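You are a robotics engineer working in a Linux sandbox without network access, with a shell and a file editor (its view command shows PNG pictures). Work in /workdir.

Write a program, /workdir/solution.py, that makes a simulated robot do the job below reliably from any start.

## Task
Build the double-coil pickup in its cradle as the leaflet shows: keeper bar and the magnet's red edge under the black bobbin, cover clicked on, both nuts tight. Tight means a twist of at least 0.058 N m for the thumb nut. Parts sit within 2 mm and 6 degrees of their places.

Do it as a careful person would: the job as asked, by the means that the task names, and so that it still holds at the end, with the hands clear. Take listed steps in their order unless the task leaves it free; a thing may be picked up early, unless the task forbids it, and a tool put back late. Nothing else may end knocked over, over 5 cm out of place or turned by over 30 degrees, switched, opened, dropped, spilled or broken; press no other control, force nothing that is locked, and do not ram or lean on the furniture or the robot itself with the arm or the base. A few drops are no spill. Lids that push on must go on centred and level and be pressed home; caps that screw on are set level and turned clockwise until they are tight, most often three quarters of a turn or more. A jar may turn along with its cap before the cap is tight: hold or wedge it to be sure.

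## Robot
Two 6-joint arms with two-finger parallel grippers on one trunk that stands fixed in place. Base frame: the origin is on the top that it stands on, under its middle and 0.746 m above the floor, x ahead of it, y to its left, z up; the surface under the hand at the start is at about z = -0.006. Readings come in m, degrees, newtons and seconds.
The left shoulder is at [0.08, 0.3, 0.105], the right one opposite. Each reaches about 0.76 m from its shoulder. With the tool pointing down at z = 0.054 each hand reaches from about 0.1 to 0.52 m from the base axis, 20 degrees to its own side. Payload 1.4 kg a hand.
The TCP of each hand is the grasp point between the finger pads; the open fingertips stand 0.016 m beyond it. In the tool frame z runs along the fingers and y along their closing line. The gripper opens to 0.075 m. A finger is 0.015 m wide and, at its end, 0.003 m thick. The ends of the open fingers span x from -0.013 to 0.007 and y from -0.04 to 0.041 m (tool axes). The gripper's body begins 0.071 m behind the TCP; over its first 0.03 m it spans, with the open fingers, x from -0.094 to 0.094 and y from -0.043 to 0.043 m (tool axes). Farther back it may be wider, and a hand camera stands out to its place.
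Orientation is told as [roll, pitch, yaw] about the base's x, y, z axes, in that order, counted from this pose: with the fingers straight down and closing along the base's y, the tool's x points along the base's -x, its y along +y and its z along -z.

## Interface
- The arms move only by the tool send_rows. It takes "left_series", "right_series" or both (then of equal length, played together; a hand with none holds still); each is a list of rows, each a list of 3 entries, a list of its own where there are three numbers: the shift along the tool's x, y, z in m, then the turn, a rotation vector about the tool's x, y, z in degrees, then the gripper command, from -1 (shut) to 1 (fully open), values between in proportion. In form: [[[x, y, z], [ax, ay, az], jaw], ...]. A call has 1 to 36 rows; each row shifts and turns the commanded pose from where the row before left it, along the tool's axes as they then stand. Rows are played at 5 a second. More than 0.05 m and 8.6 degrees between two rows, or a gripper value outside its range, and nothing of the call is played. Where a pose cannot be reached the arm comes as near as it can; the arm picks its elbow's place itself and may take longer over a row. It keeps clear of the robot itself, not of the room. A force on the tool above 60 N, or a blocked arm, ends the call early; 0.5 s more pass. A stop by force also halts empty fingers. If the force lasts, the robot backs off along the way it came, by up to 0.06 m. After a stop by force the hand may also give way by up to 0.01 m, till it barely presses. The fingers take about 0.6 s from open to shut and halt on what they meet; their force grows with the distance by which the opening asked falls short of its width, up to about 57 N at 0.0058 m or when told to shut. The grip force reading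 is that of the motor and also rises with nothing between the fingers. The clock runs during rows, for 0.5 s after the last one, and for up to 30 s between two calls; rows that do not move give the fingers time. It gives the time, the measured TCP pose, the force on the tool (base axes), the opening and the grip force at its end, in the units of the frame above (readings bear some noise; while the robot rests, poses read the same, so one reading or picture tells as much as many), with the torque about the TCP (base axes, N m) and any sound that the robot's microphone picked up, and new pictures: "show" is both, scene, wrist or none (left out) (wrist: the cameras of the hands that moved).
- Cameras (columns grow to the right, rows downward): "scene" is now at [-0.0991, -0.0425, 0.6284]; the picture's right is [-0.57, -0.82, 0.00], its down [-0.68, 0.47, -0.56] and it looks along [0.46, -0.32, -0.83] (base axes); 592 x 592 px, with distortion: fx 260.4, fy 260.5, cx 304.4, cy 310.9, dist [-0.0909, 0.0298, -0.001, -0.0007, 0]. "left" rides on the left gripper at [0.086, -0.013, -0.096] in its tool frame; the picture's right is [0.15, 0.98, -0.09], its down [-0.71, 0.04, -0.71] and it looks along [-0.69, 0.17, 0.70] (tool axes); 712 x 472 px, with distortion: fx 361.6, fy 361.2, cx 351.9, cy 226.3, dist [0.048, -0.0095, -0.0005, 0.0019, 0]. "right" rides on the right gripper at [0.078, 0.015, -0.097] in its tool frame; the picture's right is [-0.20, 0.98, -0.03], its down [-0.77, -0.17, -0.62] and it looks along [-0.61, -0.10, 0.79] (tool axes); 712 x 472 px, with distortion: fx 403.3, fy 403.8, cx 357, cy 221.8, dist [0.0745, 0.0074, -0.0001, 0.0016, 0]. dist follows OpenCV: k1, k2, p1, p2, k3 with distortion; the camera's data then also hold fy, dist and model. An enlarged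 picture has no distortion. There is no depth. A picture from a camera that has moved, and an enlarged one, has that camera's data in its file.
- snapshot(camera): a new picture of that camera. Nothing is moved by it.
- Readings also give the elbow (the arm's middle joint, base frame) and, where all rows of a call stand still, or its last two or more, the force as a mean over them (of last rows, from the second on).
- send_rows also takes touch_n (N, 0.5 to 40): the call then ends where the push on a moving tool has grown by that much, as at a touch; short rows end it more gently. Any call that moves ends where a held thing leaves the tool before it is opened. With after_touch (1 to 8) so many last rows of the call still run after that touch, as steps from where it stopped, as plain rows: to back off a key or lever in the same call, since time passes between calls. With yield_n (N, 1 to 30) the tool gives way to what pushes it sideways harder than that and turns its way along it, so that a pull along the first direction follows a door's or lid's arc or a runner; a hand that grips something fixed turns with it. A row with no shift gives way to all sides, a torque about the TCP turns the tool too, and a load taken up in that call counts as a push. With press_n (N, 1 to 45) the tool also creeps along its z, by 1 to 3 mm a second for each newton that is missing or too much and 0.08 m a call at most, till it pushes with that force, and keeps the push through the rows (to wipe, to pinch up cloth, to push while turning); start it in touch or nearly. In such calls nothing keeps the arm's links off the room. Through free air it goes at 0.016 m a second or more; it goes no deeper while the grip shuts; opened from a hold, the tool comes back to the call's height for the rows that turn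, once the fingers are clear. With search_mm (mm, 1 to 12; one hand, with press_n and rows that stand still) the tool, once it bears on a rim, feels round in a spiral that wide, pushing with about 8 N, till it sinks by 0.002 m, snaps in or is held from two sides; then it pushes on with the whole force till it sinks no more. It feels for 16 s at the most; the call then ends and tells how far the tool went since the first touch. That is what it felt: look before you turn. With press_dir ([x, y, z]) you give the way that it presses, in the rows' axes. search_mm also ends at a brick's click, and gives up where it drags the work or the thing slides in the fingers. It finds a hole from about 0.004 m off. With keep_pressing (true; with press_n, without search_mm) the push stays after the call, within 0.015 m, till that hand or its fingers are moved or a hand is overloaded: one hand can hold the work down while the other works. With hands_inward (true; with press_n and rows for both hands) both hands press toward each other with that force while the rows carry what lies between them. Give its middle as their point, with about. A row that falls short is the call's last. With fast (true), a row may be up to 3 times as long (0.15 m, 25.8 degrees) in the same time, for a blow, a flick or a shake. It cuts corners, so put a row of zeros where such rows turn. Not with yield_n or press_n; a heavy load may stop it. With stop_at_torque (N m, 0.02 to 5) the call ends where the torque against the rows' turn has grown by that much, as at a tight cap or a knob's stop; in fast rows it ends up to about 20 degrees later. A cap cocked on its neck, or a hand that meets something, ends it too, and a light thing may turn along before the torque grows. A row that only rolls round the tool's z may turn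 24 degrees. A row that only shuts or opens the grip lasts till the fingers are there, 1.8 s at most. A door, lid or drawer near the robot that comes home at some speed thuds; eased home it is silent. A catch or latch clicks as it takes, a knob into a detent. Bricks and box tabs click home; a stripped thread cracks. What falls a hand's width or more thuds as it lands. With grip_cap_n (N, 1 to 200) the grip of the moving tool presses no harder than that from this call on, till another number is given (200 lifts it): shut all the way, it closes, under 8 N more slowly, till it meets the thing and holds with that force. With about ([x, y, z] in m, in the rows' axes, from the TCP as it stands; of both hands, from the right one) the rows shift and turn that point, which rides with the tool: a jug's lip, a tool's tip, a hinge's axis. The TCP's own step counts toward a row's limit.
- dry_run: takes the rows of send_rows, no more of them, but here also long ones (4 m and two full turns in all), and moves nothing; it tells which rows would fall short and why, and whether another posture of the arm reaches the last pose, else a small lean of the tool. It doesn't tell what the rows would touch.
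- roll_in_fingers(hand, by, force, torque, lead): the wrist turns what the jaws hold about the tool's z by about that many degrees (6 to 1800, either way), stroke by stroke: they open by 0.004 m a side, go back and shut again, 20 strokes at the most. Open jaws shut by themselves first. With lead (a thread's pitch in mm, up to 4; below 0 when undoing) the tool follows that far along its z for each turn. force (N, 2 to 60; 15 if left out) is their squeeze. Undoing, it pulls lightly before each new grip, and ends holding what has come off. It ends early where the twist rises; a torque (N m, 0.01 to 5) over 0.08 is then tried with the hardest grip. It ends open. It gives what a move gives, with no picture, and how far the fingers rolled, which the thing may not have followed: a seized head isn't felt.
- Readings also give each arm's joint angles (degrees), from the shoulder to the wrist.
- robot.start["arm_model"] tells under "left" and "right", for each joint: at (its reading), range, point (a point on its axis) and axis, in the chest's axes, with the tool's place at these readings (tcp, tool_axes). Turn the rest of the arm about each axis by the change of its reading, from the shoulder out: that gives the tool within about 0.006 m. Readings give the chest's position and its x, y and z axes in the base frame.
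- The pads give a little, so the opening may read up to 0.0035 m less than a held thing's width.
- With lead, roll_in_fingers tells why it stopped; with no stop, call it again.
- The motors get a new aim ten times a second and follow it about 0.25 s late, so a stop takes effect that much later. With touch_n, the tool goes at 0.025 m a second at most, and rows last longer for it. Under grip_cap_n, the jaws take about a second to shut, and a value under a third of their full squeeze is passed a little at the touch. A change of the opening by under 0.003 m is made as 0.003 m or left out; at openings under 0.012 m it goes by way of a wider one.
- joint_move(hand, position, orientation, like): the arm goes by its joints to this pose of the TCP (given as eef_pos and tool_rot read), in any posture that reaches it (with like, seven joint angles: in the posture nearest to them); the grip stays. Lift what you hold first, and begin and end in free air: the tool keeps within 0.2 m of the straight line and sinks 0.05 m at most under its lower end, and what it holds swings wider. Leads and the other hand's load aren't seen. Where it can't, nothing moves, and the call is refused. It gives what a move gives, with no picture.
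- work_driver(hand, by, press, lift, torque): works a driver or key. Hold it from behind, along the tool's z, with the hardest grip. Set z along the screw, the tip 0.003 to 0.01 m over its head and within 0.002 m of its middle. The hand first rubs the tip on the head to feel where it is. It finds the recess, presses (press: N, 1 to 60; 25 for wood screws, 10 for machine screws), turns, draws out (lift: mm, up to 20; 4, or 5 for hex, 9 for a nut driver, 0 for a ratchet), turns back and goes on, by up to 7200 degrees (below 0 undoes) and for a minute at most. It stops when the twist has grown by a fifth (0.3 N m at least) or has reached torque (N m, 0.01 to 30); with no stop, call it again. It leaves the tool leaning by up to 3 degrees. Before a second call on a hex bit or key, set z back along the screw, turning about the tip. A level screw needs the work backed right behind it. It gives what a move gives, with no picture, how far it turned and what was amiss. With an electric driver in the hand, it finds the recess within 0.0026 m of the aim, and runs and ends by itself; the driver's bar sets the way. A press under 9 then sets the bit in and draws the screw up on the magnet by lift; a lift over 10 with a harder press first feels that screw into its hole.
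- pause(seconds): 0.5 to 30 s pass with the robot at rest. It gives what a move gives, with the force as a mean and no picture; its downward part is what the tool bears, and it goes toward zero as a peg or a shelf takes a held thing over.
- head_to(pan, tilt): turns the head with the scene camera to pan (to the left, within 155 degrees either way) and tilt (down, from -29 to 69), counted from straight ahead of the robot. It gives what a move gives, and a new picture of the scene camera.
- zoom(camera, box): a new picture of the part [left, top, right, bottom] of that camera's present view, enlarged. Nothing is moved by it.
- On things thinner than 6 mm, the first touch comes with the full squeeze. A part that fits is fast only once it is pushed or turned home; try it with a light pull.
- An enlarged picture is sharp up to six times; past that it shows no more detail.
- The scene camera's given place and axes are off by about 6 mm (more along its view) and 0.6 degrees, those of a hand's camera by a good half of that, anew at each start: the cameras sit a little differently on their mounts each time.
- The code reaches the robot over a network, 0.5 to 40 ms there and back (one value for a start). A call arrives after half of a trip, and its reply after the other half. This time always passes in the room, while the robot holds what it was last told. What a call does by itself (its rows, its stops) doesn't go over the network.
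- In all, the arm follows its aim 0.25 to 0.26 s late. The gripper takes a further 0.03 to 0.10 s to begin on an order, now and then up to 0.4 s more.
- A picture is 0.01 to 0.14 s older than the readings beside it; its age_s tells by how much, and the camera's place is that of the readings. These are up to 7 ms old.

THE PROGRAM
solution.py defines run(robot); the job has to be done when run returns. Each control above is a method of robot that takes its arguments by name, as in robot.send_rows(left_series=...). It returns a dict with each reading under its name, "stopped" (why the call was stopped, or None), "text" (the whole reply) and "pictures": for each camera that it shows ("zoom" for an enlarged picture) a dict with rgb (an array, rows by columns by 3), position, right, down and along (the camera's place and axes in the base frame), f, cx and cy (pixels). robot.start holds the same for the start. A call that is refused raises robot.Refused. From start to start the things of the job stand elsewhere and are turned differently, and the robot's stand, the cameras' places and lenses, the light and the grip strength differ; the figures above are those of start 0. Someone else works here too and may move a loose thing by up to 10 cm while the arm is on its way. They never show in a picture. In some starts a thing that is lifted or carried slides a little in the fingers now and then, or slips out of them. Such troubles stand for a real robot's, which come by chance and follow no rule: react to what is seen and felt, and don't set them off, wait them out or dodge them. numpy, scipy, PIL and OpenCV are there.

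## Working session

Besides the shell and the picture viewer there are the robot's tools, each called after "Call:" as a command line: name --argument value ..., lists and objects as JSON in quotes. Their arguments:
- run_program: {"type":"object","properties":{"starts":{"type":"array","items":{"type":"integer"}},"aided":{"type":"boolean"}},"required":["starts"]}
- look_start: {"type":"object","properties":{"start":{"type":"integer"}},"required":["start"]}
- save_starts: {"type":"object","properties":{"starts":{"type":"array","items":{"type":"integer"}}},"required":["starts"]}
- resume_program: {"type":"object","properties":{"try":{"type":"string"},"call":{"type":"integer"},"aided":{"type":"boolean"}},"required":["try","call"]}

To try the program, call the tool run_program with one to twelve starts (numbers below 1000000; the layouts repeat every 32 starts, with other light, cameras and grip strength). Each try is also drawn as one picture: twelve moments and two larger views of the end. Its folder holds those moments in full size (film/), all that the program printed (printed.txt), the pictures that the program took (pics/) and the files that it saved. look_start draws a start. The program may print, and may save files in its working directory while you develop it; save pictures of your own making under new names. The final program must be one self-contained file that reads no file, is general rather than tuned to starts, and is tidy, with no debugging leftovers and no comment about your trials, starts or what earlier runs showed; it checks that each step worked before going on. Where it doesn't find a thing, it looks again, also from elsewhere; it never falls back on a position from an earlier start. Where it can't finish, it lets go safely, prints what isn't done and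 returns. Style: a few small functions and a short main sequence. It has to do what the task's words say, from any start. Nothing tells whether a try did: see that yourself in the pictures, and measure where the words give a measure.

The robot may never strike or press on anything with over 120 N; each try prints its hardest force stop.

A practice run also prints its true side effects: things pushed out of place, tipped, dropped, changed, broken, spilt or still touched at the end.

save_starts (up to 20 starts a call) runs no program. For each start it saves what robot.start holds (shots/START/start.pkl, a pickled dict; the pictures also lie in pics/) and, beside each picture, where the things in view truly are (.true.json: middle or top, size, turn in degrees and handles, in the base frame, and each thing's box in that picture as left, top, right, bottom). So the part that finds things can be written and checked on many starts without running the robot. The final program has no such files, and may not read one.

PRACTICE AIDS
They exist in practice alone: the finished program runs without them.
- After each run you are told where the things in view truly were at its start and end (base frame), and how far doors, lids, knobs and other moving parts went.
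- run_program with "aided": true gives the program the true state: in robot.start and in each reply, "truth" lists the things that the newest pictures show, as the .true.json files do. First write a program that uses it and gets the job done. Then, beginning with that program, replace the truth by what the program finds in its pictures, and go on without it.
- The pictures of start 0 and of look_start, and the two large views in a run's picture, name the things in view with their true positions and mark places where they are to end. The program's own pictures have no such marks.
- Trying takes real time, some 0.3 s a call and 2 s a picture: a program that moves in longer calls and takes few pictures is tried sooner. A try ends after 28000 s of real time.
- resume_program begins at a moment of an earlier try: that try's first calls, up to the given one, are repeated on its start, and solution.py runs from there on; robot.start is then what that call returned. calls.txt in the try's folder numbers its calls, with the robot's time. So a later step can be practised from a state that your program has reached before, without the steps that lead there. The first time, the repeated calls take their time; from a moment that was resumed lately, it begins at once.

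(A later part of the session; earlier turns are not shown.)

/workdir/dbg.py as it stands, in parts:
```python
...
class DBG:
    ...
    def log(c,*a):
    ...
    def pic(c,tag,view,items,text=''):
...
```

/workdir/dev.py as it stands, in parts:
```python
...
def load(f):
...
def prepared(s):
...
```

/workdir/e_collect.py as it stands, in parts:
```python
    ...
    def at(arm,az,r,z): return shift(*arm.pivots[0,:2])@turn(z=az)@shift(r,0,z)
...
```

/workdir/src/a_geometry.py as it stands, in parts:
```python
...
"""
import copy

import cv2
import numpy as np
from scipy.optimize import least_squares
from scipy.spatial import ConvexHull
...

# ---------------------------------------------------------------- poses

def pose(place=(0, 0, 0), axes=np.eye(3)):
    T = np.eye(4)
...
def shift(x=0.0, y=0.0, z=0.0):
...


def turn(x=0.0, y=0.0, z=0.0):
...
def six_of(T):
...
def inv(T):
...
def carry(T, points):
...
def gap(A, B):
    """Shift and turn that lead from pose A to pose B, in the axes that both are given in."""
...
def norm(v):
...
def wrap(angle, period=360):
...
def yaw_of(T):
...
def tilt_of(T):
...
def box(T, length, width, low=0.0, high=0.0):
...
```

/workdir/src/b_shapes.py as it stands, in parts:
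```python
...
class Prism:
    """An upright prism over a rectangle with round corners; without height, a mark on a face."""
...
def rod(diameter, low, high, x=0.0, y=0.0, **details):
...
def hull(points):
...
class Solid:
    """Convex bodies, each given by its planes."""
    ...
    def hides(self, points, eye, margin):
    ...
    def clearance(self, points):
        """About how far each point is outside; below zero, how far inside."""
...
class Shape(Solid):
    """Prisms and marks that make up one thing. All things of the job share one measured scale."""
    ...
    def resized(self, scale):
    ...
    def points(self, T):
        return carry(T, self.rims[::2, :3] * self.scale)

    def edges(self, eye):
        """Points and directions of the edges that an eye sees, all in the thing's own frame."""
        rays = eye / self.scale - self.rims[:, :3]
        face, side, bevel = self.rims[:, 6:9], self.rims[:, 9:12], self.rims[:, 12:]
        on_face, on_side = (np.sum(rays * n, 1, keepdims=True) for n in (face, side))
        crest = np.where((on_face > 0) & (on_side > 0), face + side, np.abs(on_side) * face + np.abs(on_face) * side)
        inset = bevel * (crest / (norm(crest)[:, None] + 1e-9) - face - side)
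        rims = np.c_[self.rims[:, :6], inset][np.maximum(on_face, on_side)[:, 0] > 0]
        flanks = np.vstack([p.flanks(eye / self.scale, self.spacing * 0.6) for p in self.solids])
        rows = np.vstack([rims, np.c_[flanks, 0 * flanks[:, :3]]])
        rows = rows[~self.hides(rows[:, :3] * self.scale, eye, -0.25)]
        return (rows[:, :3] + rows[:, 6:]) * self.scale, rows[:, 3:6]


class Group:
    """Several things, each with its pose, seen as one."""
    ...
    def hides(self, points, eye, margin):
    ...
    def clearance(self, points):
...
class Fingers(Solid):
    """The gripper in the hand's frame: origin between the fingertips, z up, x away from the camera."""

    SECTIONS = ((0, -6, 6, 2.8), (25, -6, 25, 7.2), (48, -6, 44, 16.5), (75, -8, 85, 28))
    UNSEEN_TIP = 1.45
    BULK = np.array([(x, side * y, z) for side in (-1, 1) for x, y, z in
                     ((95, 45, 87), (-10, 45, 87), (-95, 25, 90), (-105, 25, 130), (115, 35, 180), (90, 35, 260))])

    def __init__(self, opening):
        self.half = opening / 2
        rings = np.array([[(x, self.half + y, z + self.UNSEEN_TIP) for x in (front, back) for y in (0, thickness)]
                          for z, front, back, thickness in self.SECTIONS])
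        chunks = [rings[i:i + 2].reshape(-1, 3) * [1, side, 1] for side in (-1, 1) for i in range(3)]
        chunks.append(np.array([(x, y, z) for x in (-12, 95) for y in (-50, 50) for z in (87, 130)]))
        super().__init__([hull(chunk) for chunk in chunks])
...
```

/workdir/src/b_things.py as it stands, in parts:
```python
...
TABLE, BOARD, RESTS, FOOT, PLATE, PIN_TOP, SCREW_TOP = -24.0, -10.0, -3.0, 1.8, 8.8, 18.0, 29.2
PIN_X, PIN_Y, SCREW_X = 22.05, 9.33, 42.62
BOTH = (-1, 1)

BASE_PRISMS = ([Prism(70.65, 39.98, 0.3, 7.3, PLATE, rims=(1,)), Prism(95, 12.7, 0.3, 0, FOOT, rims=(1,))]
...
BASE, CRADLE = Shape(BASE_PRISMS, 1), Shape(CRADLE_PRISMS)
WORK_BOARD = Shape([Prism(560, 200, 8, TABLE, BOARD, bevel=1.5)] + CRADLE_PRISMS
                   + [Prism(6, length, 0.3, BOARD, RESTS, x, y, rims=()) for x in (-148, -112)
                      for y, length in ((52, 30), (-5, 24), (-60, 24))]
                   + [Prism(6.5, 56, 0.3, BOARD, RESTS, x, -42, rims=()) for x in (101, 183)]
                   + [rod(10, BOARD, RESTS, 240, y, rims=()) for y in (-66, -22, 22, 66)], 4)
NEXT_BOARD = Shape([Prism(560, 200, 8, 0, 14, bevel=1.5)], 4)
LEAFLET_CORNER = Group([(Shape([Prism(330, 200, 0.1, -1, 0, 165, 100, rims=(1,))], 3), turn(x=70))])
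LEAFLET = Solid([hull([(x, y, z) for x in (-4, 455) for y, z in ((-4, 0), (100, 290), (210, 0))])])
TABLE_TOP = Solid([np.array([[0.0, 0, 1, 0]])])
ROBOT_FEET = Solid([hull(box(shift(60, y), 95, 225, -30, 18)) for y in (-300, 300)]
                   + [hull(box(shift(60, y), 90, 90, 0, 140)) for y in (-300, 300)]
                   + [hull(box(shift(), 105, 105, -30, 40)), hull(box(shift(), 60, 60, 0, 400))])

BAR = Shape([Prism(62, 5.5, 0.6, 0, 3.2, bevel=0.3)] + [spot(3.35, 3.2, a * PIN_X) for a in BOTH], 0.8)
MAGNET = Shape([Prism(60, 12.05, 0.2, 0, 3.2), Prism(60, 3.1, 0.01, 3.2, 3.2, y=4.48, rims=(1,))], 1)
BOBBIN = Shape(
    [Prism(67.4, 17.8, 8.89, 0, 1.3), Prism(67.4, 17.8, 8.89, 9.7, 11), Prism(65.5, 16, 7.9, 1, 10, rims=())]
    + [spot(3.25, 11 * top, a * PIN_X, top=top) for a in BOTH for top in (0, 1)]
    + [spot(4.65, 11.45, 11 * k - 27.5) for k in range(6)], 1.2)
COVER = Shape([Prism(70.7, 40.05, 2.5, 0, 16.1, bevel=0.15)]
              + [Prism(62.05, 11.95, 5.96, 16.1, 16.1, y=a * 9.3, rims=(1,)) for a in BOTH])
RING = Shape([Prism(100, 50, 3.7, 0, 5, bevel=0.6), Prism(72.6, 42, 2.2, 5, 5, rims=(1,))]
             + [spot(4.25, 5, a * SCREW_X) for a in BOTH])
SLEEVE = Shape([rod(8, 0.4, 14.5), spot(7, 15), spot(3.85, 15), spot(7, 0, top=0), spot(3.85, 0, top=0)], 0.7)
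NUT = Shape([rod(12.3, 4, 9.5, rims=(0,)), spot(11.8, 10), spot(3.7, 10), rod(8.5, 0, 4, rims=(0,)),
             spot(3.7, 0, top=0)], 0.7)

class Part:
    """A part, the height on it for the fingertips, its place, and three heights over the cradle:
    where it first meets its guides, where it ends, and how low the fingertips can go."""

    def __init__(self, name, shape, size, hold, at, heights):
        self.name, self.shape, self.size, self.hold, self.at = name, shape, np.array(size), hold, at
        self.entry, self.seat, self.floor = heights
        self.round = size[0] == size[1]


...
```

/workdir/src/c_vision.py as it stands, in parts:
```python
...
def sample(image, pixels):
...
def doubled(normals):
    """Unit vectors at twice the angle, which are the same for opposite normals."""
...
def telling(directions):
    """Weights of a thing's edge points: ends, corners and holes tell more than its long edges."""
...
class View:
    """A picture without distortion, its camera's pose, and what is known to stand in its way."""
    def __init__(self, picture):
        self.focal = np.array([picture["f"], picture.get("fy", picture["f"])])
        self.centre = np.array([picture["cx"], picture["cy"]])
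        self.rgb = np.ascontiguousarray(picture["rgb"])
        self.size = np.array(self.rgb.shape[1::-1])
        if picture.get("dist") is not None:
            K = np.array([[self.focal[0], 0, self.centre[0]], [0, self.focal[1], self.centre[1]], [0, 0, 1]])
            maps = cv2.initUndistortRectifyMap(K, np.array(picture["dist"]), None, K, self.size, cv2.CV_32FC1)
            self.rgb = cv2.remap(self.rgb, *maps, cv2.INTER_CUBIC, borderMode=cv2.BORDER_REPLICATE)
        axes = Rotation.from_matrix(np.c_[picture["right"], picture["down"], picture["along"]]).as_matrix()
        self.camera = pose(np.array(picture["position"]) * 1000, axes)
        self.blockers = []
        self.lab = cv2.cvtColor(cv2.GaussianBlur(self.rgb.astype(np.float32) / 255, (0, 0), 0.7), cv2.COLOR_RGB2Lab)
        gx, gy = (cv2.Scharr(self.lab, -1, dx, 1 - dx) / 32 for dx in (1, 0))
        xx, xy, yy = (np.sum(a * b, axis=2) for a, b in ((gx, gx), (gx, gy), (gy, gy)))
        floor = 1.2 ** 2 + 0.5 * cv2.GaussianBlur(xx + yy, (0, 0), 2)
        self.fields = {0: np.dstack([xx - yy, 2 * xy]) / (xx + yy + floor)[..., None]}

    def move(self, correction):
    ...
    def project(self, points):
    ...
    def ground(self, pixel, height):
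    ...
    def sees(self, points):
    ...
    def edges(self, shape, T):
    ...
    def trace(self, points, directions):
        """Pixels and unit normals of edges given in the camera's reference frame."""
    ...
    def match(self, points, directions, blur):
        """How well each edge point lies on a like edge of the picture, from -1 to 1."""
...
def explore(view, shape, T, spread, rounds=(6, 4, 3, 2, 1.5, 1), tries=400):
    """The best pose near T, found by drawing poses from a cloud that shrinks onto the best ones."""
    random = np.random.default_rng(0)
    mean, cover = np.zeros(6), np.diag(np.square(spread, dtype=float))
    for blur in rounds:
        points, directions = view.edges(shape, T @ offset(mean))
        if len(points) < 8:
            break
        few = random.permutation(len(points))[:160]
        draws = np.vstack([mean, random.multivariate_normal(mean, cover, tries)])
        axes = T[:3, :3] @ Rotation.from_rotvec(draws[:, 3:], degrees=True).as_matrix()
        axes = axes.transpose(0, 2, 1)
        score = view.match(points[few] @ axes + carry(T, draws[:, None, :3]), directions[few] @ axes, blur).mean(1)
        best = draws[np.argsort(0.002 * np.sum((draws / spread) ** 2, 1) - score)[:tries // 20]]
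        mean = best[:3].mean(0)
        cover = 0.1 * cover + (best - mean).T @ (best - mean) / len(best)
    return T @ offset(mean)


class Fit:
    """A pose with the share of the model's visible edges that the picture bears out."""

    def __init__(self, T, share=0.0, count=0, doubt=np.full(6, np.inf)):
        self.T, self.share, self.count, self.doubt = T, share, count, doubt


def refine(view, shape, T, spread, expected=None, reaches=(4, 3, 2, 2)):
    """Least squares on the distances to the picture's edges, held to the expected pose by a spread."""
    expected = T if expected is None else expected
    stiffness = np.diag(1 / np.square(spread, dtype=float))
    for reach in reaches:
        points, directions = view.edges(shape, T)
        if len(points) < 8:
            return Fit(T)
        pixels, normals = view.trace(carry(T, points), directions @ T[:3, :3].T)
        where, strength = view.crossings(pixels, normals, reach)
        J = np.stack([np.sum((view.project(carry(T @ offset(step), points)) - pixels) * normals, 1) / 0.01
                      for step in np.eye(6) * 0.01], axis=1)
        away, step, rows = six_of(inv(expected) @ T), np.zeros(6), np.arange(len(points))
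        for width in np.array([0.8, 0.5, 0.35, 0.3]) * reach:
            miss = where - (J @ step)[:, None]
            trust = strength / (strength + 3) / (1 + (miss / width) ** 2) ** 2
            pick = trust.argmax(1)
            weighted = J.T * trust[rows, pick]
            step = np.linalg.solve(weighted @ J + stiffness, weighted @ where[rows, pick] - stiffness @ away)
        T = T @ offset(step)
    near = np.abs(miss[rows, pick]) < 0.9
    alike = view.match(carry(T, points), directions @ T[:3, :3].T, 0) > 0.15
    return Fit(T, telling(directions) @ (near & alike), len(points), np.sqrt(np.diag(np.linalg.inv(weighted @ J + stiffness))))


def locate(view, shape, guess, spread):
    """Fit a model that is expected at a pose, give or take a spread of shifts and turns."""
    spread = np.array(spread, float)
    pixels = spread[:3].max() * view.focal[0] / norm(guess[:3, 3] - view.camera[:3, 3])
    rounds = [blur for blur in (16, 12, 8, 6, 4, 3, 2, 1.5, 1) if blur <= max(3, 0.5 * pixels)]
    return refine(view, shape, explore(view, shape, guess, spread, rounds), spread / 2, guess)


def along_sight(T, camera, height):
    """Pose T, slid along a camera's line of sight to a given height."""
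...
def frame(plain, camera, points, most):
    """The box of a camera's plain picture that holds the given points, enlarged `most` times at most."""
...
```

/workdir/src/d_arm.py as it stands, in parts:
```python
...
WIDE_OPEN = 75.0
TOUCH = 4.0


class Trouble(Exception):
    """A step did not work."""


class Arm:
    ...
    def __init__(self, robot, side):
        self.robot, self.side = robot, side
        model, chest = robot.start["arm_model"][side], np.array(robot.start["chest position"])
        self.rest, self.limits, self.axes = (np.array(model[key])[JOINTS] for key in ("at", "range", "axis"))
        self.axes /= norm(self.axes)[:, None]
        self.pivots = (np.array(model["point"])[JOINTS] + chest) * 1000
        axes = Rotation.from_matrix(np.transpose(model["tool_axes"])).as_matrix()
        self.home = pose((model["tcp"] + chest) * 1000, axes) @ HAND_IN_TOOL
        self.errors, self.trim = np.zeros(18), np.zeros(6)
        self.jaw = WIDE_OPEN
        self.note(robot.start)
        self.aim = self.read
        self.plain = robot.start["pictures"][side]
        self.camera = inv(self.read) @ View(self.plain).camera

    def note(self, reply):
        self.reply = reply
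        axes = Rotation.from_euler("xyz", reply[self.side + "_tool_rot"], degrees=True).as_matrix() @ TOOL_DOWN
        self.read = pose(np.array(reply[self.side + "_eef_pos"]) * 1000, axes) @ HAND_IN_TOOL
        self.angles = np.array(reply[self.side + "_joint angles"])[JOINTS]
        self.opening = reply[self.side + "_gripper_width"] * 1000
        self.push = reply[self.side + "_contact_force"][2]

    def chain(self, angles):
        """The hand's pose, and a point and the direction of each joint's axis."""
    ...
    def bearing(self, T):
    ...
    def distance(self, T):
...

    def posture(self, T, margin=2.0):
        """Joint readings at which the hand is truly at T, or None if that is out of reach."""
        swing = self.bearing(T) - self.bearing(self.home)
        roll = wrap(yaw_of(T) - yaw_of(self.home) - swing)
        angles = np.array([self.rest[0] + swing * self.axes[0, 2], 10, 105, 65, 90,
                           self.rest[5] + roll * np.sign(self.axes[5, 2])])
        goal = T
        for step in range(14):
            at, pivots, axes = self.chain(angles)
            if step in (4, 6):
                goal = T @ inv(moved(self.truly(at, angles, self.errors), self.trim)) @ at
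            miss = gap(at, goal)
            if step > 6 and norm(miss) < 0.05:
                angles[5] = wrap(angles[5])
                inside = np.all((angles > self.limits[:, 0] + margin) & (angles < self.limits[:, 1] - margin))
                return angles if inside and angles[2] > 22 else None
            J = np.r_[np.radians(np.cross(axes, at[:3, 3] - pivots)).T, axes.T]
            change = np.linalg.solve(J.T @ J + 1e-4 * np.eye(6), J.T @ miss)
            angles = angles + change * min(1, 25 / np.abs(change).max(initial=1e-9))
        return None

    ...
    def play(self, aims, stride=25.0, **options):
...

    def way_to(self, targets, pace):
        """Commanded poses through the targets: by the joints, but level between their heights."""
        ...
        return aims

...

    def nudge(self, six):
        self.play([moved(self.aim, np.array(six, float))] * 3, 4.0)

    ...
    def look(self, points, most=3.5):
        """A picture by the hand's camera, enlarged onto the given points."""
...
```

View /workdir/tmp/a.png

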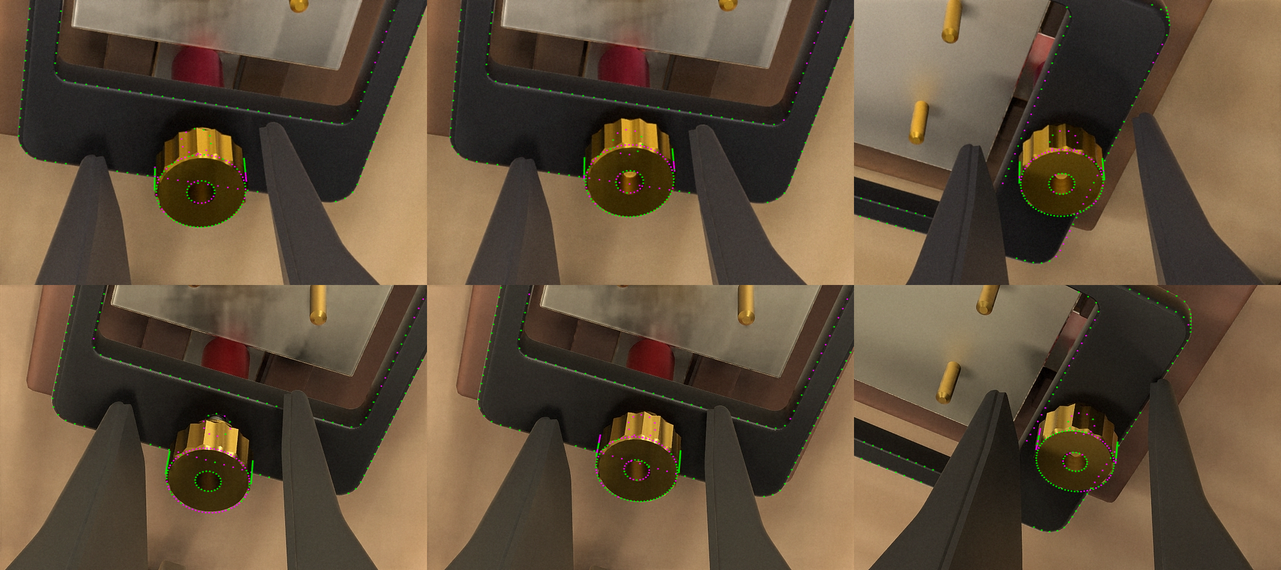

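```bash
cd /workdir && cp -r src tmp/src_ctx2 && python3 - <<'E'
f='/workdir/src/b_things.py';s=open(f).read()
s=s[:s.index("class Part:")]+'''@dataclass(eq=False)
class Part:
    name: str
    shape: Shape
    size: tuple
    tint: Callable              # tells its colour, given in Lab, from that of like things
    at: tuple                   # its place on the cradle
    hold: float                 # the height on it for the fingertips
    entry: float                # the height over the cradle at which it first meets its guides,
    seat: float                 # at which it ends,
    floor: float                # and down to which the fingertips can follow it
    faces: tuple = (0,)         # the turns about its x axis at which it can lie
    twin: tuple = None          # a half turn that leaves its outline the same, but not the part
    pushers: float = None       # the opening at which the fingertips can press on it

    @property
    def round(self):
        return self.size[0] == self.size[1]

    @property
    def middle(self):
        return shift(z=self.size[2] / 2 * Shape.scale)

    def corners(self, T, margin=0.0):
        length, width, height = np.array(self.size) * Shape.scale
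        return box(T, length + 2 * margin, width + 2 * margin, -margin / 2, height + margin / 2)


KEEPER = Part("keeper bar", BAR, (62, 5.5, 3.2), lambda L, a, b: L > 35 and b < 16, (0, PIN_Y),
              hold=-1.2, entry=PIN_TOP, seat=PLATE, floor=PLATE + 0.6, faces=(0, 90), pushers=0)
SPACER = replace(KEEPER, name="maple spacer", tint=lambda L, a, b: L > 55 and b > 16, at=(0, -PIN_Y))
BAR_MAGNET = Part("magnet", MAGNET, (60, 12, 3.2), lambda L, a, b: a > 20, (0, 0),
                  hold=-0.3, entry=12, seat=PLATE, floor=11.8, twin=(0, 0, 180), pushers=0)
BLACK_BOBBIN = Part("black bobbin", BOBBIN, (67.4, 17.8, 11), lambda L, a, b: L < 52, (0, PIN_Y),
                    hold=3, entry=PIN_TOP, seat=12, floor=12.5, faces=(0, 90, 180), twin=(0, 180, 0), pushers=0)
CREAM_BOBBIN = replace(BLACK_BOBBIN, name="cream bobbin", tint=lambda L, a, b: L > 52, at=(0, -PIN_Y),
                       hold=7.2, floor=23.4)
PICKUP_COVER = Part("cover", COVER, (70.7, 40, 16.1), lambda L, a, b: a < 15, (0, 0),
                    hold=6, entry=23.4, seat=PLATE, floor=PLATE, pushers=32)
LEFT_SLEEVE = Part("left sleeve", SLEEVE, (8, 8, 15), lambda L, a, b: a > 20, (-SCREW_X, 0),
                   hold=7, entry=SCREW_TOP, seat=FOOT, floor=27, faces=(0, 90))
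RIGHT_SLEEVE = replace(LEFT_SLEEVE, name="right sleeve", at=(SCREW_X, 0))
MOUNTING_RING = Part("mounting ring", RING, (100, 50, 5), lambda L, a, b: L < 52, (0, 0),
                     hold=-1.5, entry=SCREW_TOP, seat=16.8, floor=PLATE, pushers=44)
LEFT_NUT = Part("left nut", NUT, (12, 12, 10), lambda L, a, b: b > 22 and a < 18, (-SCREW_X, 0),
                hold=4.5, entry=SCREW_TOP, seat=21.8, floor=26, faces=(0, 90, 180), twin=(0, 180, 0))
RIGHT_NUT = replace(LEFT_NUT, name="right nut", at=(SCREW_X, 0))
PARTS = [KEEPER, SPACER, BAR_MAGNET, BLACK_BOBBIN, CREAM_BOBBIN, PICKUP_COVER, LEFT_SLEEVE, RIGHT_SLEEVE,
         MOUNTING_RING, LEFT_NUT, RIGHT_NUT]


'''
s=s.replace("NEXT_BOARD = Shape([Prism(560, 200, 8, 0, 14, bevel=1.5)], 4)",'''NEXT_BOARD = Shape([Prism(560, 200, 8, 0, 14, bevel=1.5)] + [rod(20, 14, 39, x, 40, rims=()) for x in (171, 226)]
                   + [rod(18, 14, 28, x, -46, rims=()) for x in (140, 192, 245)], 4)''')
s=s.replace("hull(box(shift(), 60, 60, 0, 400))","hull(box(shift(), 60, 60, 0, 110))")
s=s.replace("TABLE_TOP =","BIN = Solid([hull(box(shift(480, 260), 400, 280, 0, 130))])\nTABLE_TOP =")
s=s.replace("BOTH = (-1, 1)\n","WOOD = np.array([190, 158, 115])\nBOTH = (-1, 1)\n")
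open(f,'w').write(s)
f='/workdir/src/a_geometry.py';s=open(f).read()
s=s.replace("import copy\n","import copy\nfrom collections import Counter\nfrom dataclasses import dataclass, replace\nfrom typing import Callable\n")
s=s.replace('''

# ---------------------------------------------------------------- poses''','''
RANDOM = np.random.default_rng(0)


class Trouble(Exception):
    """A step did not work."""


# ---------------------------------------------------------------- poses''')
open(f,'w').write(s)
f='/workdir/src/b_shapes.py';s=open(f).read()
s=s.replace("self.rims[::2, :3]","self.rims[:, :3]")
s=s.replace('''    BULK = np.array([(x, side * y, z) for side in (-1, 1) for x, y, z in
                     ((95, 45, 87), (-10, 45, 87), (-95, 25, 90), (-105, 25, 130), (115, 35, 180), (90, 35, 260))])''','''    BULK = np.array([(x, part * y, z) for part in np.linspace(-1, 1, 9) for x, y, z in (
        (95, 45, 87), (42, 45, 87), (-10, 45, 87), (-95, 25, 90), (-105, 25, 130), (115, 35, 180), (90, 35, 260))])''')
open(f,'w').write(s)
f='/workdir/src/c_vision.py';s=open(f).read()
s=s.replace("    random = np.random.default_rng(0)\n","").replace("random.permutation","RANDOM.permutation").replace("random.multi","RANDOM.multi")
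s=s.replace('''        score = view.match(points[few] @ axes + carry(T, draws[:, None, :3]), directions[few] @ axes, blur).mean(1)
''','''        matches = view.match(points[few] @ axes + carry(T, draws[:, None, :3]), directions[few] @ axes, blur)
        score = (matches.mean(1) + matches @ telling(directions[few])) / 2
''')
s=s.replace('''class Fit:
    """A pose with the share of the model's visible edges that the picture bears out."""

    def __init__(self, T, share=0.0, count=0, doubt=np.full(6, np.inf)):
        self.T, self.share, self.count, self.doubt = T, share, count, doubt
''','''@dataclass
class Fit:
    """A pose, the share of the model's visible edge points that the picture bears out, and their number."""

    T: np.ndarray
    share: float = 0.0
    count: int = 0


def best(fits):
    return max(fits, key=lambda fit: fit.share)
''')
s=s.replace(", len(points), np.sqrt(np.diag(np.linalg.inv(weighted @ J + stiffness))))",", len(points))")
s=s.replace("def locate(view, shape, guess, spread):","def locate(view, shape, guess, spread, tries=400):").replace("explore(view, shape, guess, spread, rounds)","explore(view, shape, guess, spread, rounds, tries)")
open(f,'w').write(s)

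f='/workdir/src/d_arm.py';s=open(f).read()
s=s.replace('''TOUCH = 4.0


class Trouble(Exception):
    """A step did not work."""
''','''TOUCH = 2.8
''')
s=s.replace('''        self.errors, self.trim = np.zeros(18), np.zeros(6)
        self.jaw = WIDE_OPEN
''','''        self.errors, self.trim, self.droop = np.zeros(18), np.zeros(6), np.zeros(6)
        self.jaw, self.drag, self.snaps = WIDE_OPEN, 1.2, 0
''')
s=s.replace('''        self.push = reply[self.side + "_contact_force"][2]
''','''        self.push = reply[self.side + "_contact_force"][2] - self.drag
        self.snaps += any(sound in reply["text"] for sound in ("snap", "click"))
''')
s=s.replace('''    def posture(self, T''','''    def around(self, bearing, distance, height):
        return shift(*self.pivots[0, :2]) @ turn(z=bearing) @ shift(distance, 0, height)

    def drawn_in(self, T, distance):
        """Pose T, no farther than a distance from the arm's upright axis."""
        return shift(*carry(turn(z=self.bearing(T)), [min(0, distance - self.distance(T)), 0, 0])) @ T

    def posture(self, T''')
a=s.index("    def way_to(");b=s.index("    def nudge(")
s=s[:a]+'''    def way_to(self, targets, pace=8.0):
        """Postures and commanded poses through the targets: by the joints, but level between their heights."""
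        way, angles, height = [], self.angles + self.droop, self.aim[2, 3]
        for target in targets:
            goal = self.posture(target, margin=0.5)
            if goal is None:
                raise Trouble("a place is out of reach")
            goal = np.clip(goal + self.droop, *(self.limits + [0.5, -0.5]).T)
            end, count = self.chain(goal)[0], int(np.abs(goal - angles).max() / pace) + 1
            for part in np.arange(1, count + 1) / count:
                between = angles + part * (goal - angles)
                aim = self.chain(between)[0]
                aim[2, 3] = height + part * (end[2, 3] - height)
                way.append((between, aim))
            angles, height = goal, end[2, 3]
        return way

    def follow(self, targets, stride=40.0, **options):
        way = self.way_to(targets, 24.0 if options.get("fast") else 8.0)
        self.play([aim for _, aim in way + way[-1:]], stride, **options)
        return way[-1][0]

    def go(self, *targets, **options):
        """Move through free air, and learn from it how far the joints hang behind their commands."""
        self.droop += 0.5 * (np.clip(self.follow(targets, **options) - self.angles, -2.5, 2.5) - self.droop)

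'''+s[b:]
s=s.rstrip()+'''

    def learn_fingers(self):
        """Find the camera's place on the hand from how it sees the open fingers."""
        view = self.look(box(self.hand, 24, 105, -3, 25))
        view.blockers, fingers = [], Fingers(self.opening)
        fit = best(locate(view, fingers, self.hand, [5, 5, 5, 0.1, 0.1, 0.1], 800) for _ in range(4))
        DBG.log('fingers', fit.share, six_of(inv(self.hand) @ fit.T)); DBG.pic('fingers', view, [(fingers, fit.T)])  #D
        if fit.share > 0.4:
            self.camera = inv(fit.T) @ view.camera


'''
open(f,'w').write(s)
E
cat > src/e_search.py <<'E'
# ---------------------------------------------------------------- searching

def overhead(views, low, high, density=1.6):
    """Views from one viewpoint, joined into one that looks straight down on a stretch of the table."""
    eye = views[0].camera[:3, 3]
    axes = np.array([[0.0, -1, 0], [-1, 0, 0], [0, 0, -1]])
    f, (cy, cx) = density * eye[2], density * (np.array(high) - eye[:2])
    size = tuple(int(v) for v in density * (np.array(high) - low)[::-1])
    joined = None
    for view in views:
        K = np.array([[view.focal[0], 0, view.centre[0]], [0, view.focal[1], view.centre[1]], [0, 0, 1]])
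        H = K @ view.camera[:3, :3].T @ axes @ np.linalg.inv([[f, 0, cx], [0, f, cy], [0, 0, 1]])
        layers = np.dstack([view.rgb, np.ones(view.rgb.shape[:2])]).astype(np.float32)
        warped = cv2.warpPerspective(layers, H, size, flags=cv2.INTER_LINEAR | cv2.WARP_INVERSE_MAP)
        rgb, inside = warped[..., :3], warped[..., 3] > 0.999
        if joined is None:
            joined = rgb
        elif inside.any():
            joined[inside] = rgb[inside] * joined[inside].mean(0) / rgb[inside].mean(0)
    return View(dict(rgb=np.clip(joined, 0, 255).astype(np.uint8), f=f, cx=cx, cy=cy, position=eye / 1000,
                     right=axes[0], down=axes[1], along=axes[2]))


def scan(view, shape, attitudes, height):
    """Likely poses of a thing anywhere in an overhead view, best first, by correlating its edges."""
    cell, eye = 3, view.camera[:3, 3]
    field = (view.field(2) - 0.9 * cv2.GaussianBlur(view.field(2), (0, 0), 5))[::cell, ::cell]
    side, reach = int(view.focal[0] / cell / 3.2), int(0.7 * norm(shape.rims[:, :3]).max() + 8)
    field = np.pad(field, [(reach, reach + side)] * 2 + [(0, 0)])
    peaks = []
    for block in np.ndindex(*-(-view.size // (cell * side))):
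        column, row = np.array(block) * side
        patch = field[row:row + side + 2 * reach, column:column + side + 2 * reach]
        middle = (np.array([column, row]) + side / 2) * cell
        scores = []
        for attitude in attitudes:
            T = shift(*view.ground(middle, height)) @ attitude
            points, directions = shape.edges(carry(inv(T), eye))
            pixels, normals = view.trace(carry(T, points), directions @ T[:3, :3].T)
            u, v = np.clip(np.rint((pixels - middle) / cell).astype(int) + reach, 0, 2 * reach).T
            template = np.zeros((2 * reach + 1, 2 * reach + 1, 2), np.float32)
            np.add.at(template, (v, u), doubled(normals) * telling(directions)[:, None])
            scores.append(cv2.matchTemplate(patch, template, cv2.TM_CCORR))
        top, which = np.max(scores, axis=0), np.argmax(scores, axis=0)
        for v, u in np.argwhere((top == cv2.dilate(top, np.ones((5, 5)))) & (top > 0.04)):
            place = view.ground(np.array([column + u, row + v]) * cell, height)
            peaks.append((top[v, u], shift(*place) @ attitudes[which[v, u]]))
    poses = np.array([T for _, T in sorted(peaks, key=lambda peak: -peak[0])]).reshape(-1, 4, 4)
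    return poses[view.sees(poses[:, :3, 3])]


def best_size(view, shape, guess, spread):
    """The fit of a thing whose size is known only to some percent, and its scale."""
    fits = [(locate(view, shape.resized(scale), guess, spread), scale) for scale in np.arange(0.9, 1.11, 0.015)]
    return max(fits, key=lambda pair: pair[0].share)


def find_cradle(view):
    """The cradle's pose and the things' scale, supposing the table to be at its usual height."""
    attitudes = [turn(z=yaw) for yaw in range(-135, -44, 5)]
    guesses = [T for scale in (0.95, 1, 1.05) for T in scan(view, CRADLE.resized(scale), attitudes, 18)[:1]]
    fits = [best_size(view, WORK_BOARD, T, [2, 2, 2, 0.4, 0.4, 2]) for T in guesses]
    return max(fits, key=lambda pair: pair[0].share)


def lying(part, T):
    """A level frame at the part's middle with x along it, and the face on which it about lies."""
    roll = np.degrees(np.arctan2(T[2, 1], T[2, 2]))
    face = min(part.faces, key=lambda angle: abs(wrap(roll - angle)))
    return shift(*(T @ part.middle)[:3, 3]) @ turn(z=yaw_of(T)), face


def outline(view, part, guess, reach, slant=0.5):
    """Fit a part within a reach of a guess: level give or take a slant, or else tipped on an edge."""
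    level, face = lying(part, guess)
    within = turn(x=face) @ inv(part.middle)
    model = Group([(part.shape, within)])
    fit = best(locate(view, model, level, [reach, reach, 0.7 * reach, slant, slant, 5]) for _ in range(3))
    if fit.share < 0.9:
        tips = [level @ turn(*carry(turn(z=way), (20, 0, 0))) for way in range(0, 360, 45)]
        tipped = best(locate(view, model, T, [reach, reach, 0.7 * reach, 7, 7, 4])
                      for T in [guess @ inv(within), fit.T] + tips)
        fit = tipped if tipped.share > fit.share + (0.2 if part.round else 0.06) else fit
    return replace(fit, T=fit.T @ within)


E
cat > src/f_bench.py <<'E'
# ---------------------------------------------------------------- what stands where

class Bench:
    """The cradle's pose, the fixed things round it, and the poses of the loose and the seated parts."""

    def __init__(self, cradle):
        self.cradle, self.neighbours, self.loose, self.seated = cradle, [], {}, {}

    def spot(self, x=0.0, y=0.0, z=0.0, yaw=0.0):
        """A pose given at nominal size in the cradle's frame."""
        return self.cradle @ shift(*np.array([x, y, z]) * Shape.scale) @ turn(z=yaw)

    def find_neighbours(self, view):
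        table = self.spot(z=TABLE)
        board, scale = best_size(view, NEXT_BOARD, table @ shift(-590), [1.5, 1.5, 0.1, 0.01, 0.01, 0.1])
        leaflet = best(locate(view, LEAFLET_CORNER, table @ shift(-210, 160), [55, 22, 0.1, 0.1, 0.1, 6], 3000)
                       for _ in range(3))
        DBG.log('neighbours', board.share, scale, leaflet.share, six_of(inv(table) @ leaflet.T))  #D
        self.neighbours = [(NEXT_BOARD.resized(scale), board.T), (LEAFLET, leaflet.T), (BIN, table),
                           (LEAFLET, table @ shift(-817, 150)), (ROBOT_FEET, np.eye(4))]

    def built(self):
        return Group([(BASE, np.eye(4))] + [(part.shape, inv(self.cradle) @ T) for part, T in self.seated.items()])

    def solids(self, but=None):
        parts = [(part.shape, T) for part, T in {**self.loose, **self.seated}.items() if part is not but]
        return Group([(TABLE_TOP, self.spot(z=TABLE)), (WORK_BOARD, self.cradle)] + self.neighbours + parts)

    def resting(self, part, T, camera):
        """Pose T, slid along a camera's line of sight until the part lies on something."""
        solids = self.solids(part)
        for height in np.arange(T[2, 3] + 25, T[2, 3] - 30, -0.25):
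            if solids.clearance(part.shape.points(along_sight(T, camera, height))).min() < -2:
                return along_sight(T, camera, height + 2.1)
        return T

    def colour(self, view, part, T):
        """The colour along the part's nearest edge, or the magnet's red one, balanced by the board's wood."""
        length, width, height = np.array(part.size) * Shape.scale
        lines = [carry(T, np.linspace((-0.3 * length, y, z), (0.3 * length, y, z), 15))
                 for y in (width / 2 - 1.4, 1.4 - width / 2) for z in (height - 0.6, 0.6)]
        line = lines[0] if part is BAR_MAGNET else min(lines, key=lambda points: norm(points[7] - view.camera[:3, 3]))
        board = carry(self.spot(z=BOARD), [(x, y, 0) for x in range(-255, 256, 10) for y in range(-85, 86, 10)])
        board = board[view.sees(board) & ~self.solids().hides(board + [0, 0, 2], view.camera[:3, 3], 1)]
        wood = np.median(sample(view.rgb, view.project(board)), axis=0) if len(board) > 12 else WOOD
        rgb = np.median(sample(view.rgb, view.project(line)), axis=0) * WOOD / np.maximum(wood, 1)
        return cv2.cvtColor(np.float32([[rgb / max(255, rgb.max())]]), cv2.COLOR_RGB2Lab)[0, 0]

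    def identify(self, view, part, guess, reach, slant=0.5):
        """The part's pose near a guess, and which way round it is."""
        def twin(T):
            return T @ part.middle @ turn(*part.twin) @ inv(part.middle)

        def evidence(fit):
            return (fit.share - 0.35) * fit.count * (1 + part.tint(*self.colour(view, part, fit.T)))

        if part.twin is None:
            return outline(view, part, guess, reach, slant)
        fit = best(outline(view, part, T, reach, slant) for T in (guess, twin(guess)))
        other = refine(view, part.shape, twin(fit.T), [0.5, 0.5, 0.5, 0.2, 0.2, 0.2])
        DBG.log('twins', part.name, *[x for f in (fit, other) for x in (int(tilt_of(f.T)), f.share, f.count, evidence(f))])  #D
        return max(fit, other, key=evidence)

    def search(self, view, part):
        """Look for a part all over an overhead view, and note where it lies."""
        if part.shape not in view.leads:
            edge = turn(z=yaw_of(self.cradle))
            tips = [np.eye(4)] + [turn(*carry(edge @ turn(z=way), (20, 0, 0))) for way in range(0, 360, 90)]
            flat = [tip @ turn(z=yaw) for tip in tips for yaw in ([0] if part.round else range(0, 180, 6))]
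            on_side = [turn(z=yaw) @ turn(x=face) for face in part.faces[1:2] for yaw in range(0, 180, 6)]
            attitudes = [attitude @ inv(part.middle) for attitude in flat + on_side]
            view.leads[part.shape] = scan(view, part.shape, attitudes, (self.spot(z=BOARD) @ part.middle)[2, 3])
        taken = [T[:3, 3] for other, T in {**self.loose, **self.seated}.items() if other.shape is part.shape]
        fits = [Fit(None, 0.6)]
        for k, lead in enumerate(view.leads[part.shape][:40]):
            if best(fits).share > 0.85 - 0.007 * k:
                break
            rough = locate(view, part.shape, lead, [2, 2, 2, 3, 3, 3])
            if rough.share > 0.4 and (part is BAR_MAGNET or part.tint(*self.colour(view, part, rough.T))):
                fit = self.identify(view, part, rough.T, 2)
                fit.T = self.resting(part, fit.T, view.camera)
                if part.tint(*self.colour(view, part, fit.T)) and all(norm(fit.T[:3, 3] - at) > 7 for at in taken):
                    fits.append(fit)
        if best(fits).T is not None:
            self.loose[part] = best(fits).T
            DBG.log('FOUND', part.name, k, np.array([f.share for f in fits[1:]]), six_of(inv(self.cradle) @ self.loose[part]).round(), self.colour(view, part, self.loose[part]).round())  #D

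    def free_spots(self, part):
        """Poses on the board or the table with flat, free room for the part and the fingers."""
        solids, radius = self.solids(part), part.size[0] / 2 + 8
        disc = np.array([(x, y, 0) for x in np.linspace(-1, 1, 21) for y in np.linspace(-1, 1, 21)])
        disc = disc[norm(disc) <= 1]
        spots = [self.spot(x, y, BOARD if y > -100 else TABLE) for x in range(-220, 221, 20) for y in range(-220, 61, 20)]
        return [T for T in spots if solids.clearance(carry(T, disc * (radius + 12) + [0, 0, 4])).min() > 3
                and solids.clearance(carry(T, disc * radius - [0, 0, 1])).max() < 0]


# ---------------------------------------------------------------- ways to take a part

class Hold:
    """One arm's grip on a part: `pose` is the hand's in the part's frame."""

    def __init__(self, bench, arm, part, attitude):
        self.bench, self.arm, self.part, self.solids = bench, arm, part, bench.solids(part)
        points = part.shape.points(inv(part.middle @ attitude))
        _, y, z = points[np.abs(points[:, 0]) < 5].T
        top = min(z[side * y > np.max(side * y) - 0.15].max() for side in BOTH)
        self.square = attitude[2, 2] > 0.999 and (part.round or abs(attitude[1, 1]) > 0.999)
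        tips = (part.hold - part.size[2] / 2) * Shape.scale if self.square else top - 7.5
        self.pose = part.middle @ attitude @ shift(z=tips)
        self.slack = max(0.0, top - min(3.4, part.size[2] - 0.8) - tips)
        self.width, self.spare = np.ptp(y), 10.0

    def cost(self, T):
        """How awkward the hold is for the arm with the part at T."""
        hand = T @ self.pose
        lean = tilt_of(hand) / (39 if self.arm.side == "right" else 28)
        if lean > 1 or not 100 < self.arm.distance(hand) < 600:
            return np.inf
        room = self.solids.clearance(carry(hand, Fingers.BULK)).min()
        if room < 5 or self.arm.posture(hand, 6) is None or self.arm.posture(hand @ shift(z=22), 3) is None:
            return np.inf
        return 1 + 0.5 * lean ** 2 + 4 / room + (self.arm.side == "left")

    def adapt(self, T):
        """Shift the grip, and narrow the opening, till the fingers have room; tells at what cost."""
        if self.cost(T) == np.inf:
            return np.inf
        options = [(0.1 * z + 0.1 * abs(x) + (10 - spare) ** 2 / 20, x, z, spare) for spare in (10, 7, 4)
                   for x in ((0,) if self.part.round else (0, -3, 3)) for z in np.linspace(0, self.slack, 5)]
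        for extra, x, z, spare in sorted(options):
            skin = Fingers(min(WIDE_OPEN, self.width + spare)).skin
            if self.solids.clearance(carry(T @ self.pose @ shift(x, 0, z), skin)).min() > -0.3:
                cost = self.cost(T) + extra
                self.pose, self.spare = self.pose @ shift(x, 0, z), spare
                return cost
        return np.inf

    def seat(self):
        """The part's frame on the cradle if it can be fitted with this hold, else None."""
        if self.square and self.arm.side == "right":
            for yaw in (90,) if self.part.round else (180, 0):
                turned = wrap(yaw - yaw_of(self.pose))
                seat = self.bench.spot(*self.part.at, yaw=turned)
                if (self.part is not BAR_MAGNET or abs(turned) < 90) and self.arm.posture(seat @ self.pose, 6) is not None:
                    return seat
        return None


def holds_of(bench, arms, part):
    across = [turn(x=-face) @ lean for face in part.faces
              for lean in [turn(y=angle) for angle in (0, -18, 18, -36, 36)] + [turn(x=14), turn(x=-14)]]
    by_the_ends = [turn(x=-angle) @ turn(z=90) for angle in range(0, max(part.faces) + 1, 18)]
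    all_round = [turn(z=angle) for angle in (30, 60, 120, 150) if part.round]
    holds = [Hold(bench, arm, part, attitude @ turn(z=way))
             for arm in arms for attitude in across + by_the_ends + all_round for way in (0, 180)]
    return [hold for hold in holds if hold.width < WIDE_OPEN - 1.5]


def lay_downs(part, spot):
    """Pairs of the pose in which the part is let go on a spot, and the one into which it falls."""
    def on_spot(yaw, roll):
        T = turn(z=yaw) @ turn(x=roll) @ inv(part.middle)
        return spot @ shift(z=-part.shape.points(T)[:, 2].min()) @ T

    return [(on_spot(yaw, face + short), on_spot(yaw, face)) for yaw in range(0, 360, 30) for face in part.faces
            for short in (0, 18) if face + short <= max(part.faces)]


def plan(bench, arms, part, tried):
    """The next hold, and where to lay the part down with it if it has to be turned or handed on first."""
    T, holds = bench.loose[part], holds_of(bench, arms, part)
    first = np.array([hold.adapt(T) + 1.5 * tried[k] for k, hold in enumerate(holds)])
    left = np.array([np.inf if hold.seat() is None else 0.0 for hold in holds])
    if np.min(first + left) < np.min(first) + 2.5:
        return holds, np.argmin(first + left), None
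    start = holds[np.argmin(first)].arm
    spots = sorted(bench.free_spots(part), key=lambda spot: abs(arms[0].distance(spot) - 300)
                   + 2 * max(0, start.distance(spot) - 380) + 0.2 * norm(gap(spot, T)[:3]))
    for spot in spots[:12:4] if np.isfinite(first).any() else []:
        pairs, remaining = lay_downs(part, spot), left
        put, take = (np.array([[hold.cost(pair[k]) for hold in holds] for pair in pairs]) for k in (0, 1))
        for _ in range(3):
            onward = put + np.min(take + remaining, axis=1, keepdims=True)
            remaining = np.minimum(remaining, onward.min(axis=0))
        k = np.argmin(first + onward.min(axis=0))
        if np.isfinite(first[k] + onward[:, k].min()):
            return holds, k, pairs[np.argmin(onward[:, k])]
    raise Trouble("no way to take the " + part.name)


E
git mv 2>/dev/null; mv src/f_job.py tmp/f_job_old.py
sed -i 's/        self.blockers = \[\]$/        self.blockers, self.leads = [], {}/' src/c_vision.py
cat >> dev.py <<'E'
NAMES={'keeper bar':'steel keeper bar','magnet':'bar magnet','cover':'pickup cover','left sleeve':'height sleeve','right sleeve':'height sleeve','left nut':'thumb nut','right nut':'thumb nut'}
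class R0:start=pickle.load(open('/workdir/shots/0/start.pkl','rb'))
def benched(s):
    v,T,C=prepared(s);C0=shift(*C[:3,3])@turn(z=yaw_of(C));b=Bench(C0);arm=v.blockers[-1];v.move(C0@inv(C));v.blockers=[];b.find_neighbours(v)
    v.blockers=[(x,P,0) for x,P in b.neighbours[1:]]+[arm]
    return v,T,b
E
cat > t2.py <<'E'
from dev import *
for s in [int(a) for a in sys.argv[1:]]:
    v,T,b=benched(s);out=[];t=time.time();errs={}
    for p in PARTS:b.search(v,p)
    for p in PARTS:
        if p in b.loose and NAMES.get(p.name,p.name) in T:
            m=(b.loose[p]@p.middle)[:3,3];u=min(T[NAMES.get(p.name,p.name)],key=lambda u:norm(m-np.array(u['centre'])*1000));errs[p]=m-np.array(u['centre'])*1000,u
    e0=np.median([e for e,u in errs.values()],0)
    for p in PARTS:
        if p not in errs:out.append(p.name+(' MISSING' if p not in b.loose else ' ?'));continue
        e,u=errs[p]
        if norm(e-e0)>3.5 or abs(tilt_of(b.loose[p])-u['tilt'])>6:out.append('%s %s tilt %.0f/%d'%(p.name,(e-e0).round(),tilt_of(b.loose[p]),u['tilt']))
    print(s,'%.0fs'%(time.time()-t),' | '.join(out),flush=True)
    pickle.dump({p.name:P for p,P in b.loose.items()},open(f'tmp/loose{s}.pkl','wb'))
E
time (python3 t2.py 32 33 34 35 37 43 44 & python3 t2.py 45 46 48 49 50 56 62; wait)
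```

```text
32 62s left sleeve MISSING | right sleeve MISSING | mounting ring MISSING | left nut MISSING | right nut MISSING
45 89s keeper bar [ 44. 196. -12.] tilt 93/0 | cover MISSING | left sleeve [ 4. -0. -0.] tilt 0/0 | right sleeve [-0.  6.  7.] tilt 0/0 | left nut [4. 1. 0.] tilt 0/0 | right nut [-2.  9.  9.] tilt 0/0
33 72s keeper bar [1. 0. 0.] tilt 22/0 | maple spacer MISSING | cream bobbin [ 2. -1.  3.] tilt 6/0 | cover [-2.  3.  0.] tilt 0/0 | left sleeve MISSING | right sleeve MISSING | mounting ring MISSING | left nut ? | right nut MISSING
46 79s keeper bar [ 0. -4.  0.] tilt 90/0 | maple spacer [ 1. -3.  0.] tilt 27/0 | magnet [-1. -4. -1.] tilt 0/0 | black bobbin [ -89. -709.    7.] tilt 87/90 | cream bobbin [ 1. -6. -1.] tilt 0/0 | right sleeve [-6.  5.  8.] tilt 0/0 | right nut [-7.  6.  8.] tilt 0/0
34 63s black bobbin [ 0. -3.  7.] tilt 78/90 | right sleeve [-6.  8.  7.] tilt 0/0 | right nut [-9.  8.  8.] tilt 0/0
48 61s right sleeve [-5.  8.  9.] tilt 0/0 | right nut [-8.  9. 10.] tilt 0/0
35 72s keeper bar [ -2. 183. -19.] tilt 90/0 | maple spacer [ 1. -2.  1.] tilt 21/0 | black bobbin [-4. -2.  3.] tilt 153/180 | right sleeve [-2.  7.  7.] tilt 0/0 | right nut [-5. 10.  9.] tilt 0/0
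49 59s maple spacer MISSING | left sleeve MISSING | right sleeve MISSING | mounting ring MISSING | left nut MISSING | right nut MISSING
37 76s maple spacer [ 0. -1.  1.] tilt 90/0 | cover [-6.  2. 10.] tilt 0/0 | left sleeve MISSING | right sleeve [-115. -104.  -25.] tilt 90/0 | mounting ring MISSING | left nut MISSING | right nut [-87. 263.  -6.] tilt 163/0
50 67s keeper bar [-1. -2.  2.] tilt 6/0 | magnet [-3. -2.  2.] tilt 6/0 | black bobbin [ 0. -6. -0.] tilt 0/0 | cream bobbin [ 4. -5.  0.] tilt 16/19 | left sleeve [ 1.  7. -1.] tilt 0/0 | right sleeve [-3. 14.  9.] tilt 0/0 | mounting ring [0. 5. 0.] tilt 0/0 | left nut [-1.  7. -1.] tilt 0/0 | right nut [-7. 14.  9.] tilt 0/0
43 76s keeper bar [ 35. 162. -11.] tilt 96/0 | maple spacer [3. 0. 1.] tilt 28/0 | black bobbin [-329. -680.    6.] tilt 91/90 | cream bobbin [ 4. -0. -0.] tilt 0/0 | right sleeve [-7.  5.  8.] tilt 0/0 | right nut [-10.   4.   9.] tilt 0/0
56 75s keeper bar MISSING | maple spacer [ 0. -6. -0.] tilt 0/0 | magnet [-1. -5. -0.] tilt 0/0 | black bobbin [ -4. -10.   0.] tilt 24/24 | cream bobbin [  1. -11.   6.] tilt 90/90 | cover [ 5. -2.  0.] tilt 17/16 | left sleeve [ 3.  5. -1.] tilt 0/0 | right sleeve [-3. 10.  8.] tilt 0/0 | left nut [-0.  6. -1.] tilt 0/0 | right nut [-7. 10.  8.] tilt 0/0
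44 61s maple spacer [-1.  1.  4.] tilt 75/0 | cover MISSING | right sleeve [-2.  6.  7.] tilt 0/0 | right nut [-4.  8.  9.] tilt 0/0
62 75s keeper bar [ 2. -1.  1.] tilt 20/0 | maple spacer MISSING | cream bobbin [507.  78.   8.] tilt 86/0 | right sleeve [-7.  5.  9.] tilt 0/0 | right nut [-8.  4.  8.] tilt 0/0
real	8m53.524s
user	17m13.396s
sys	0m0.832s
```

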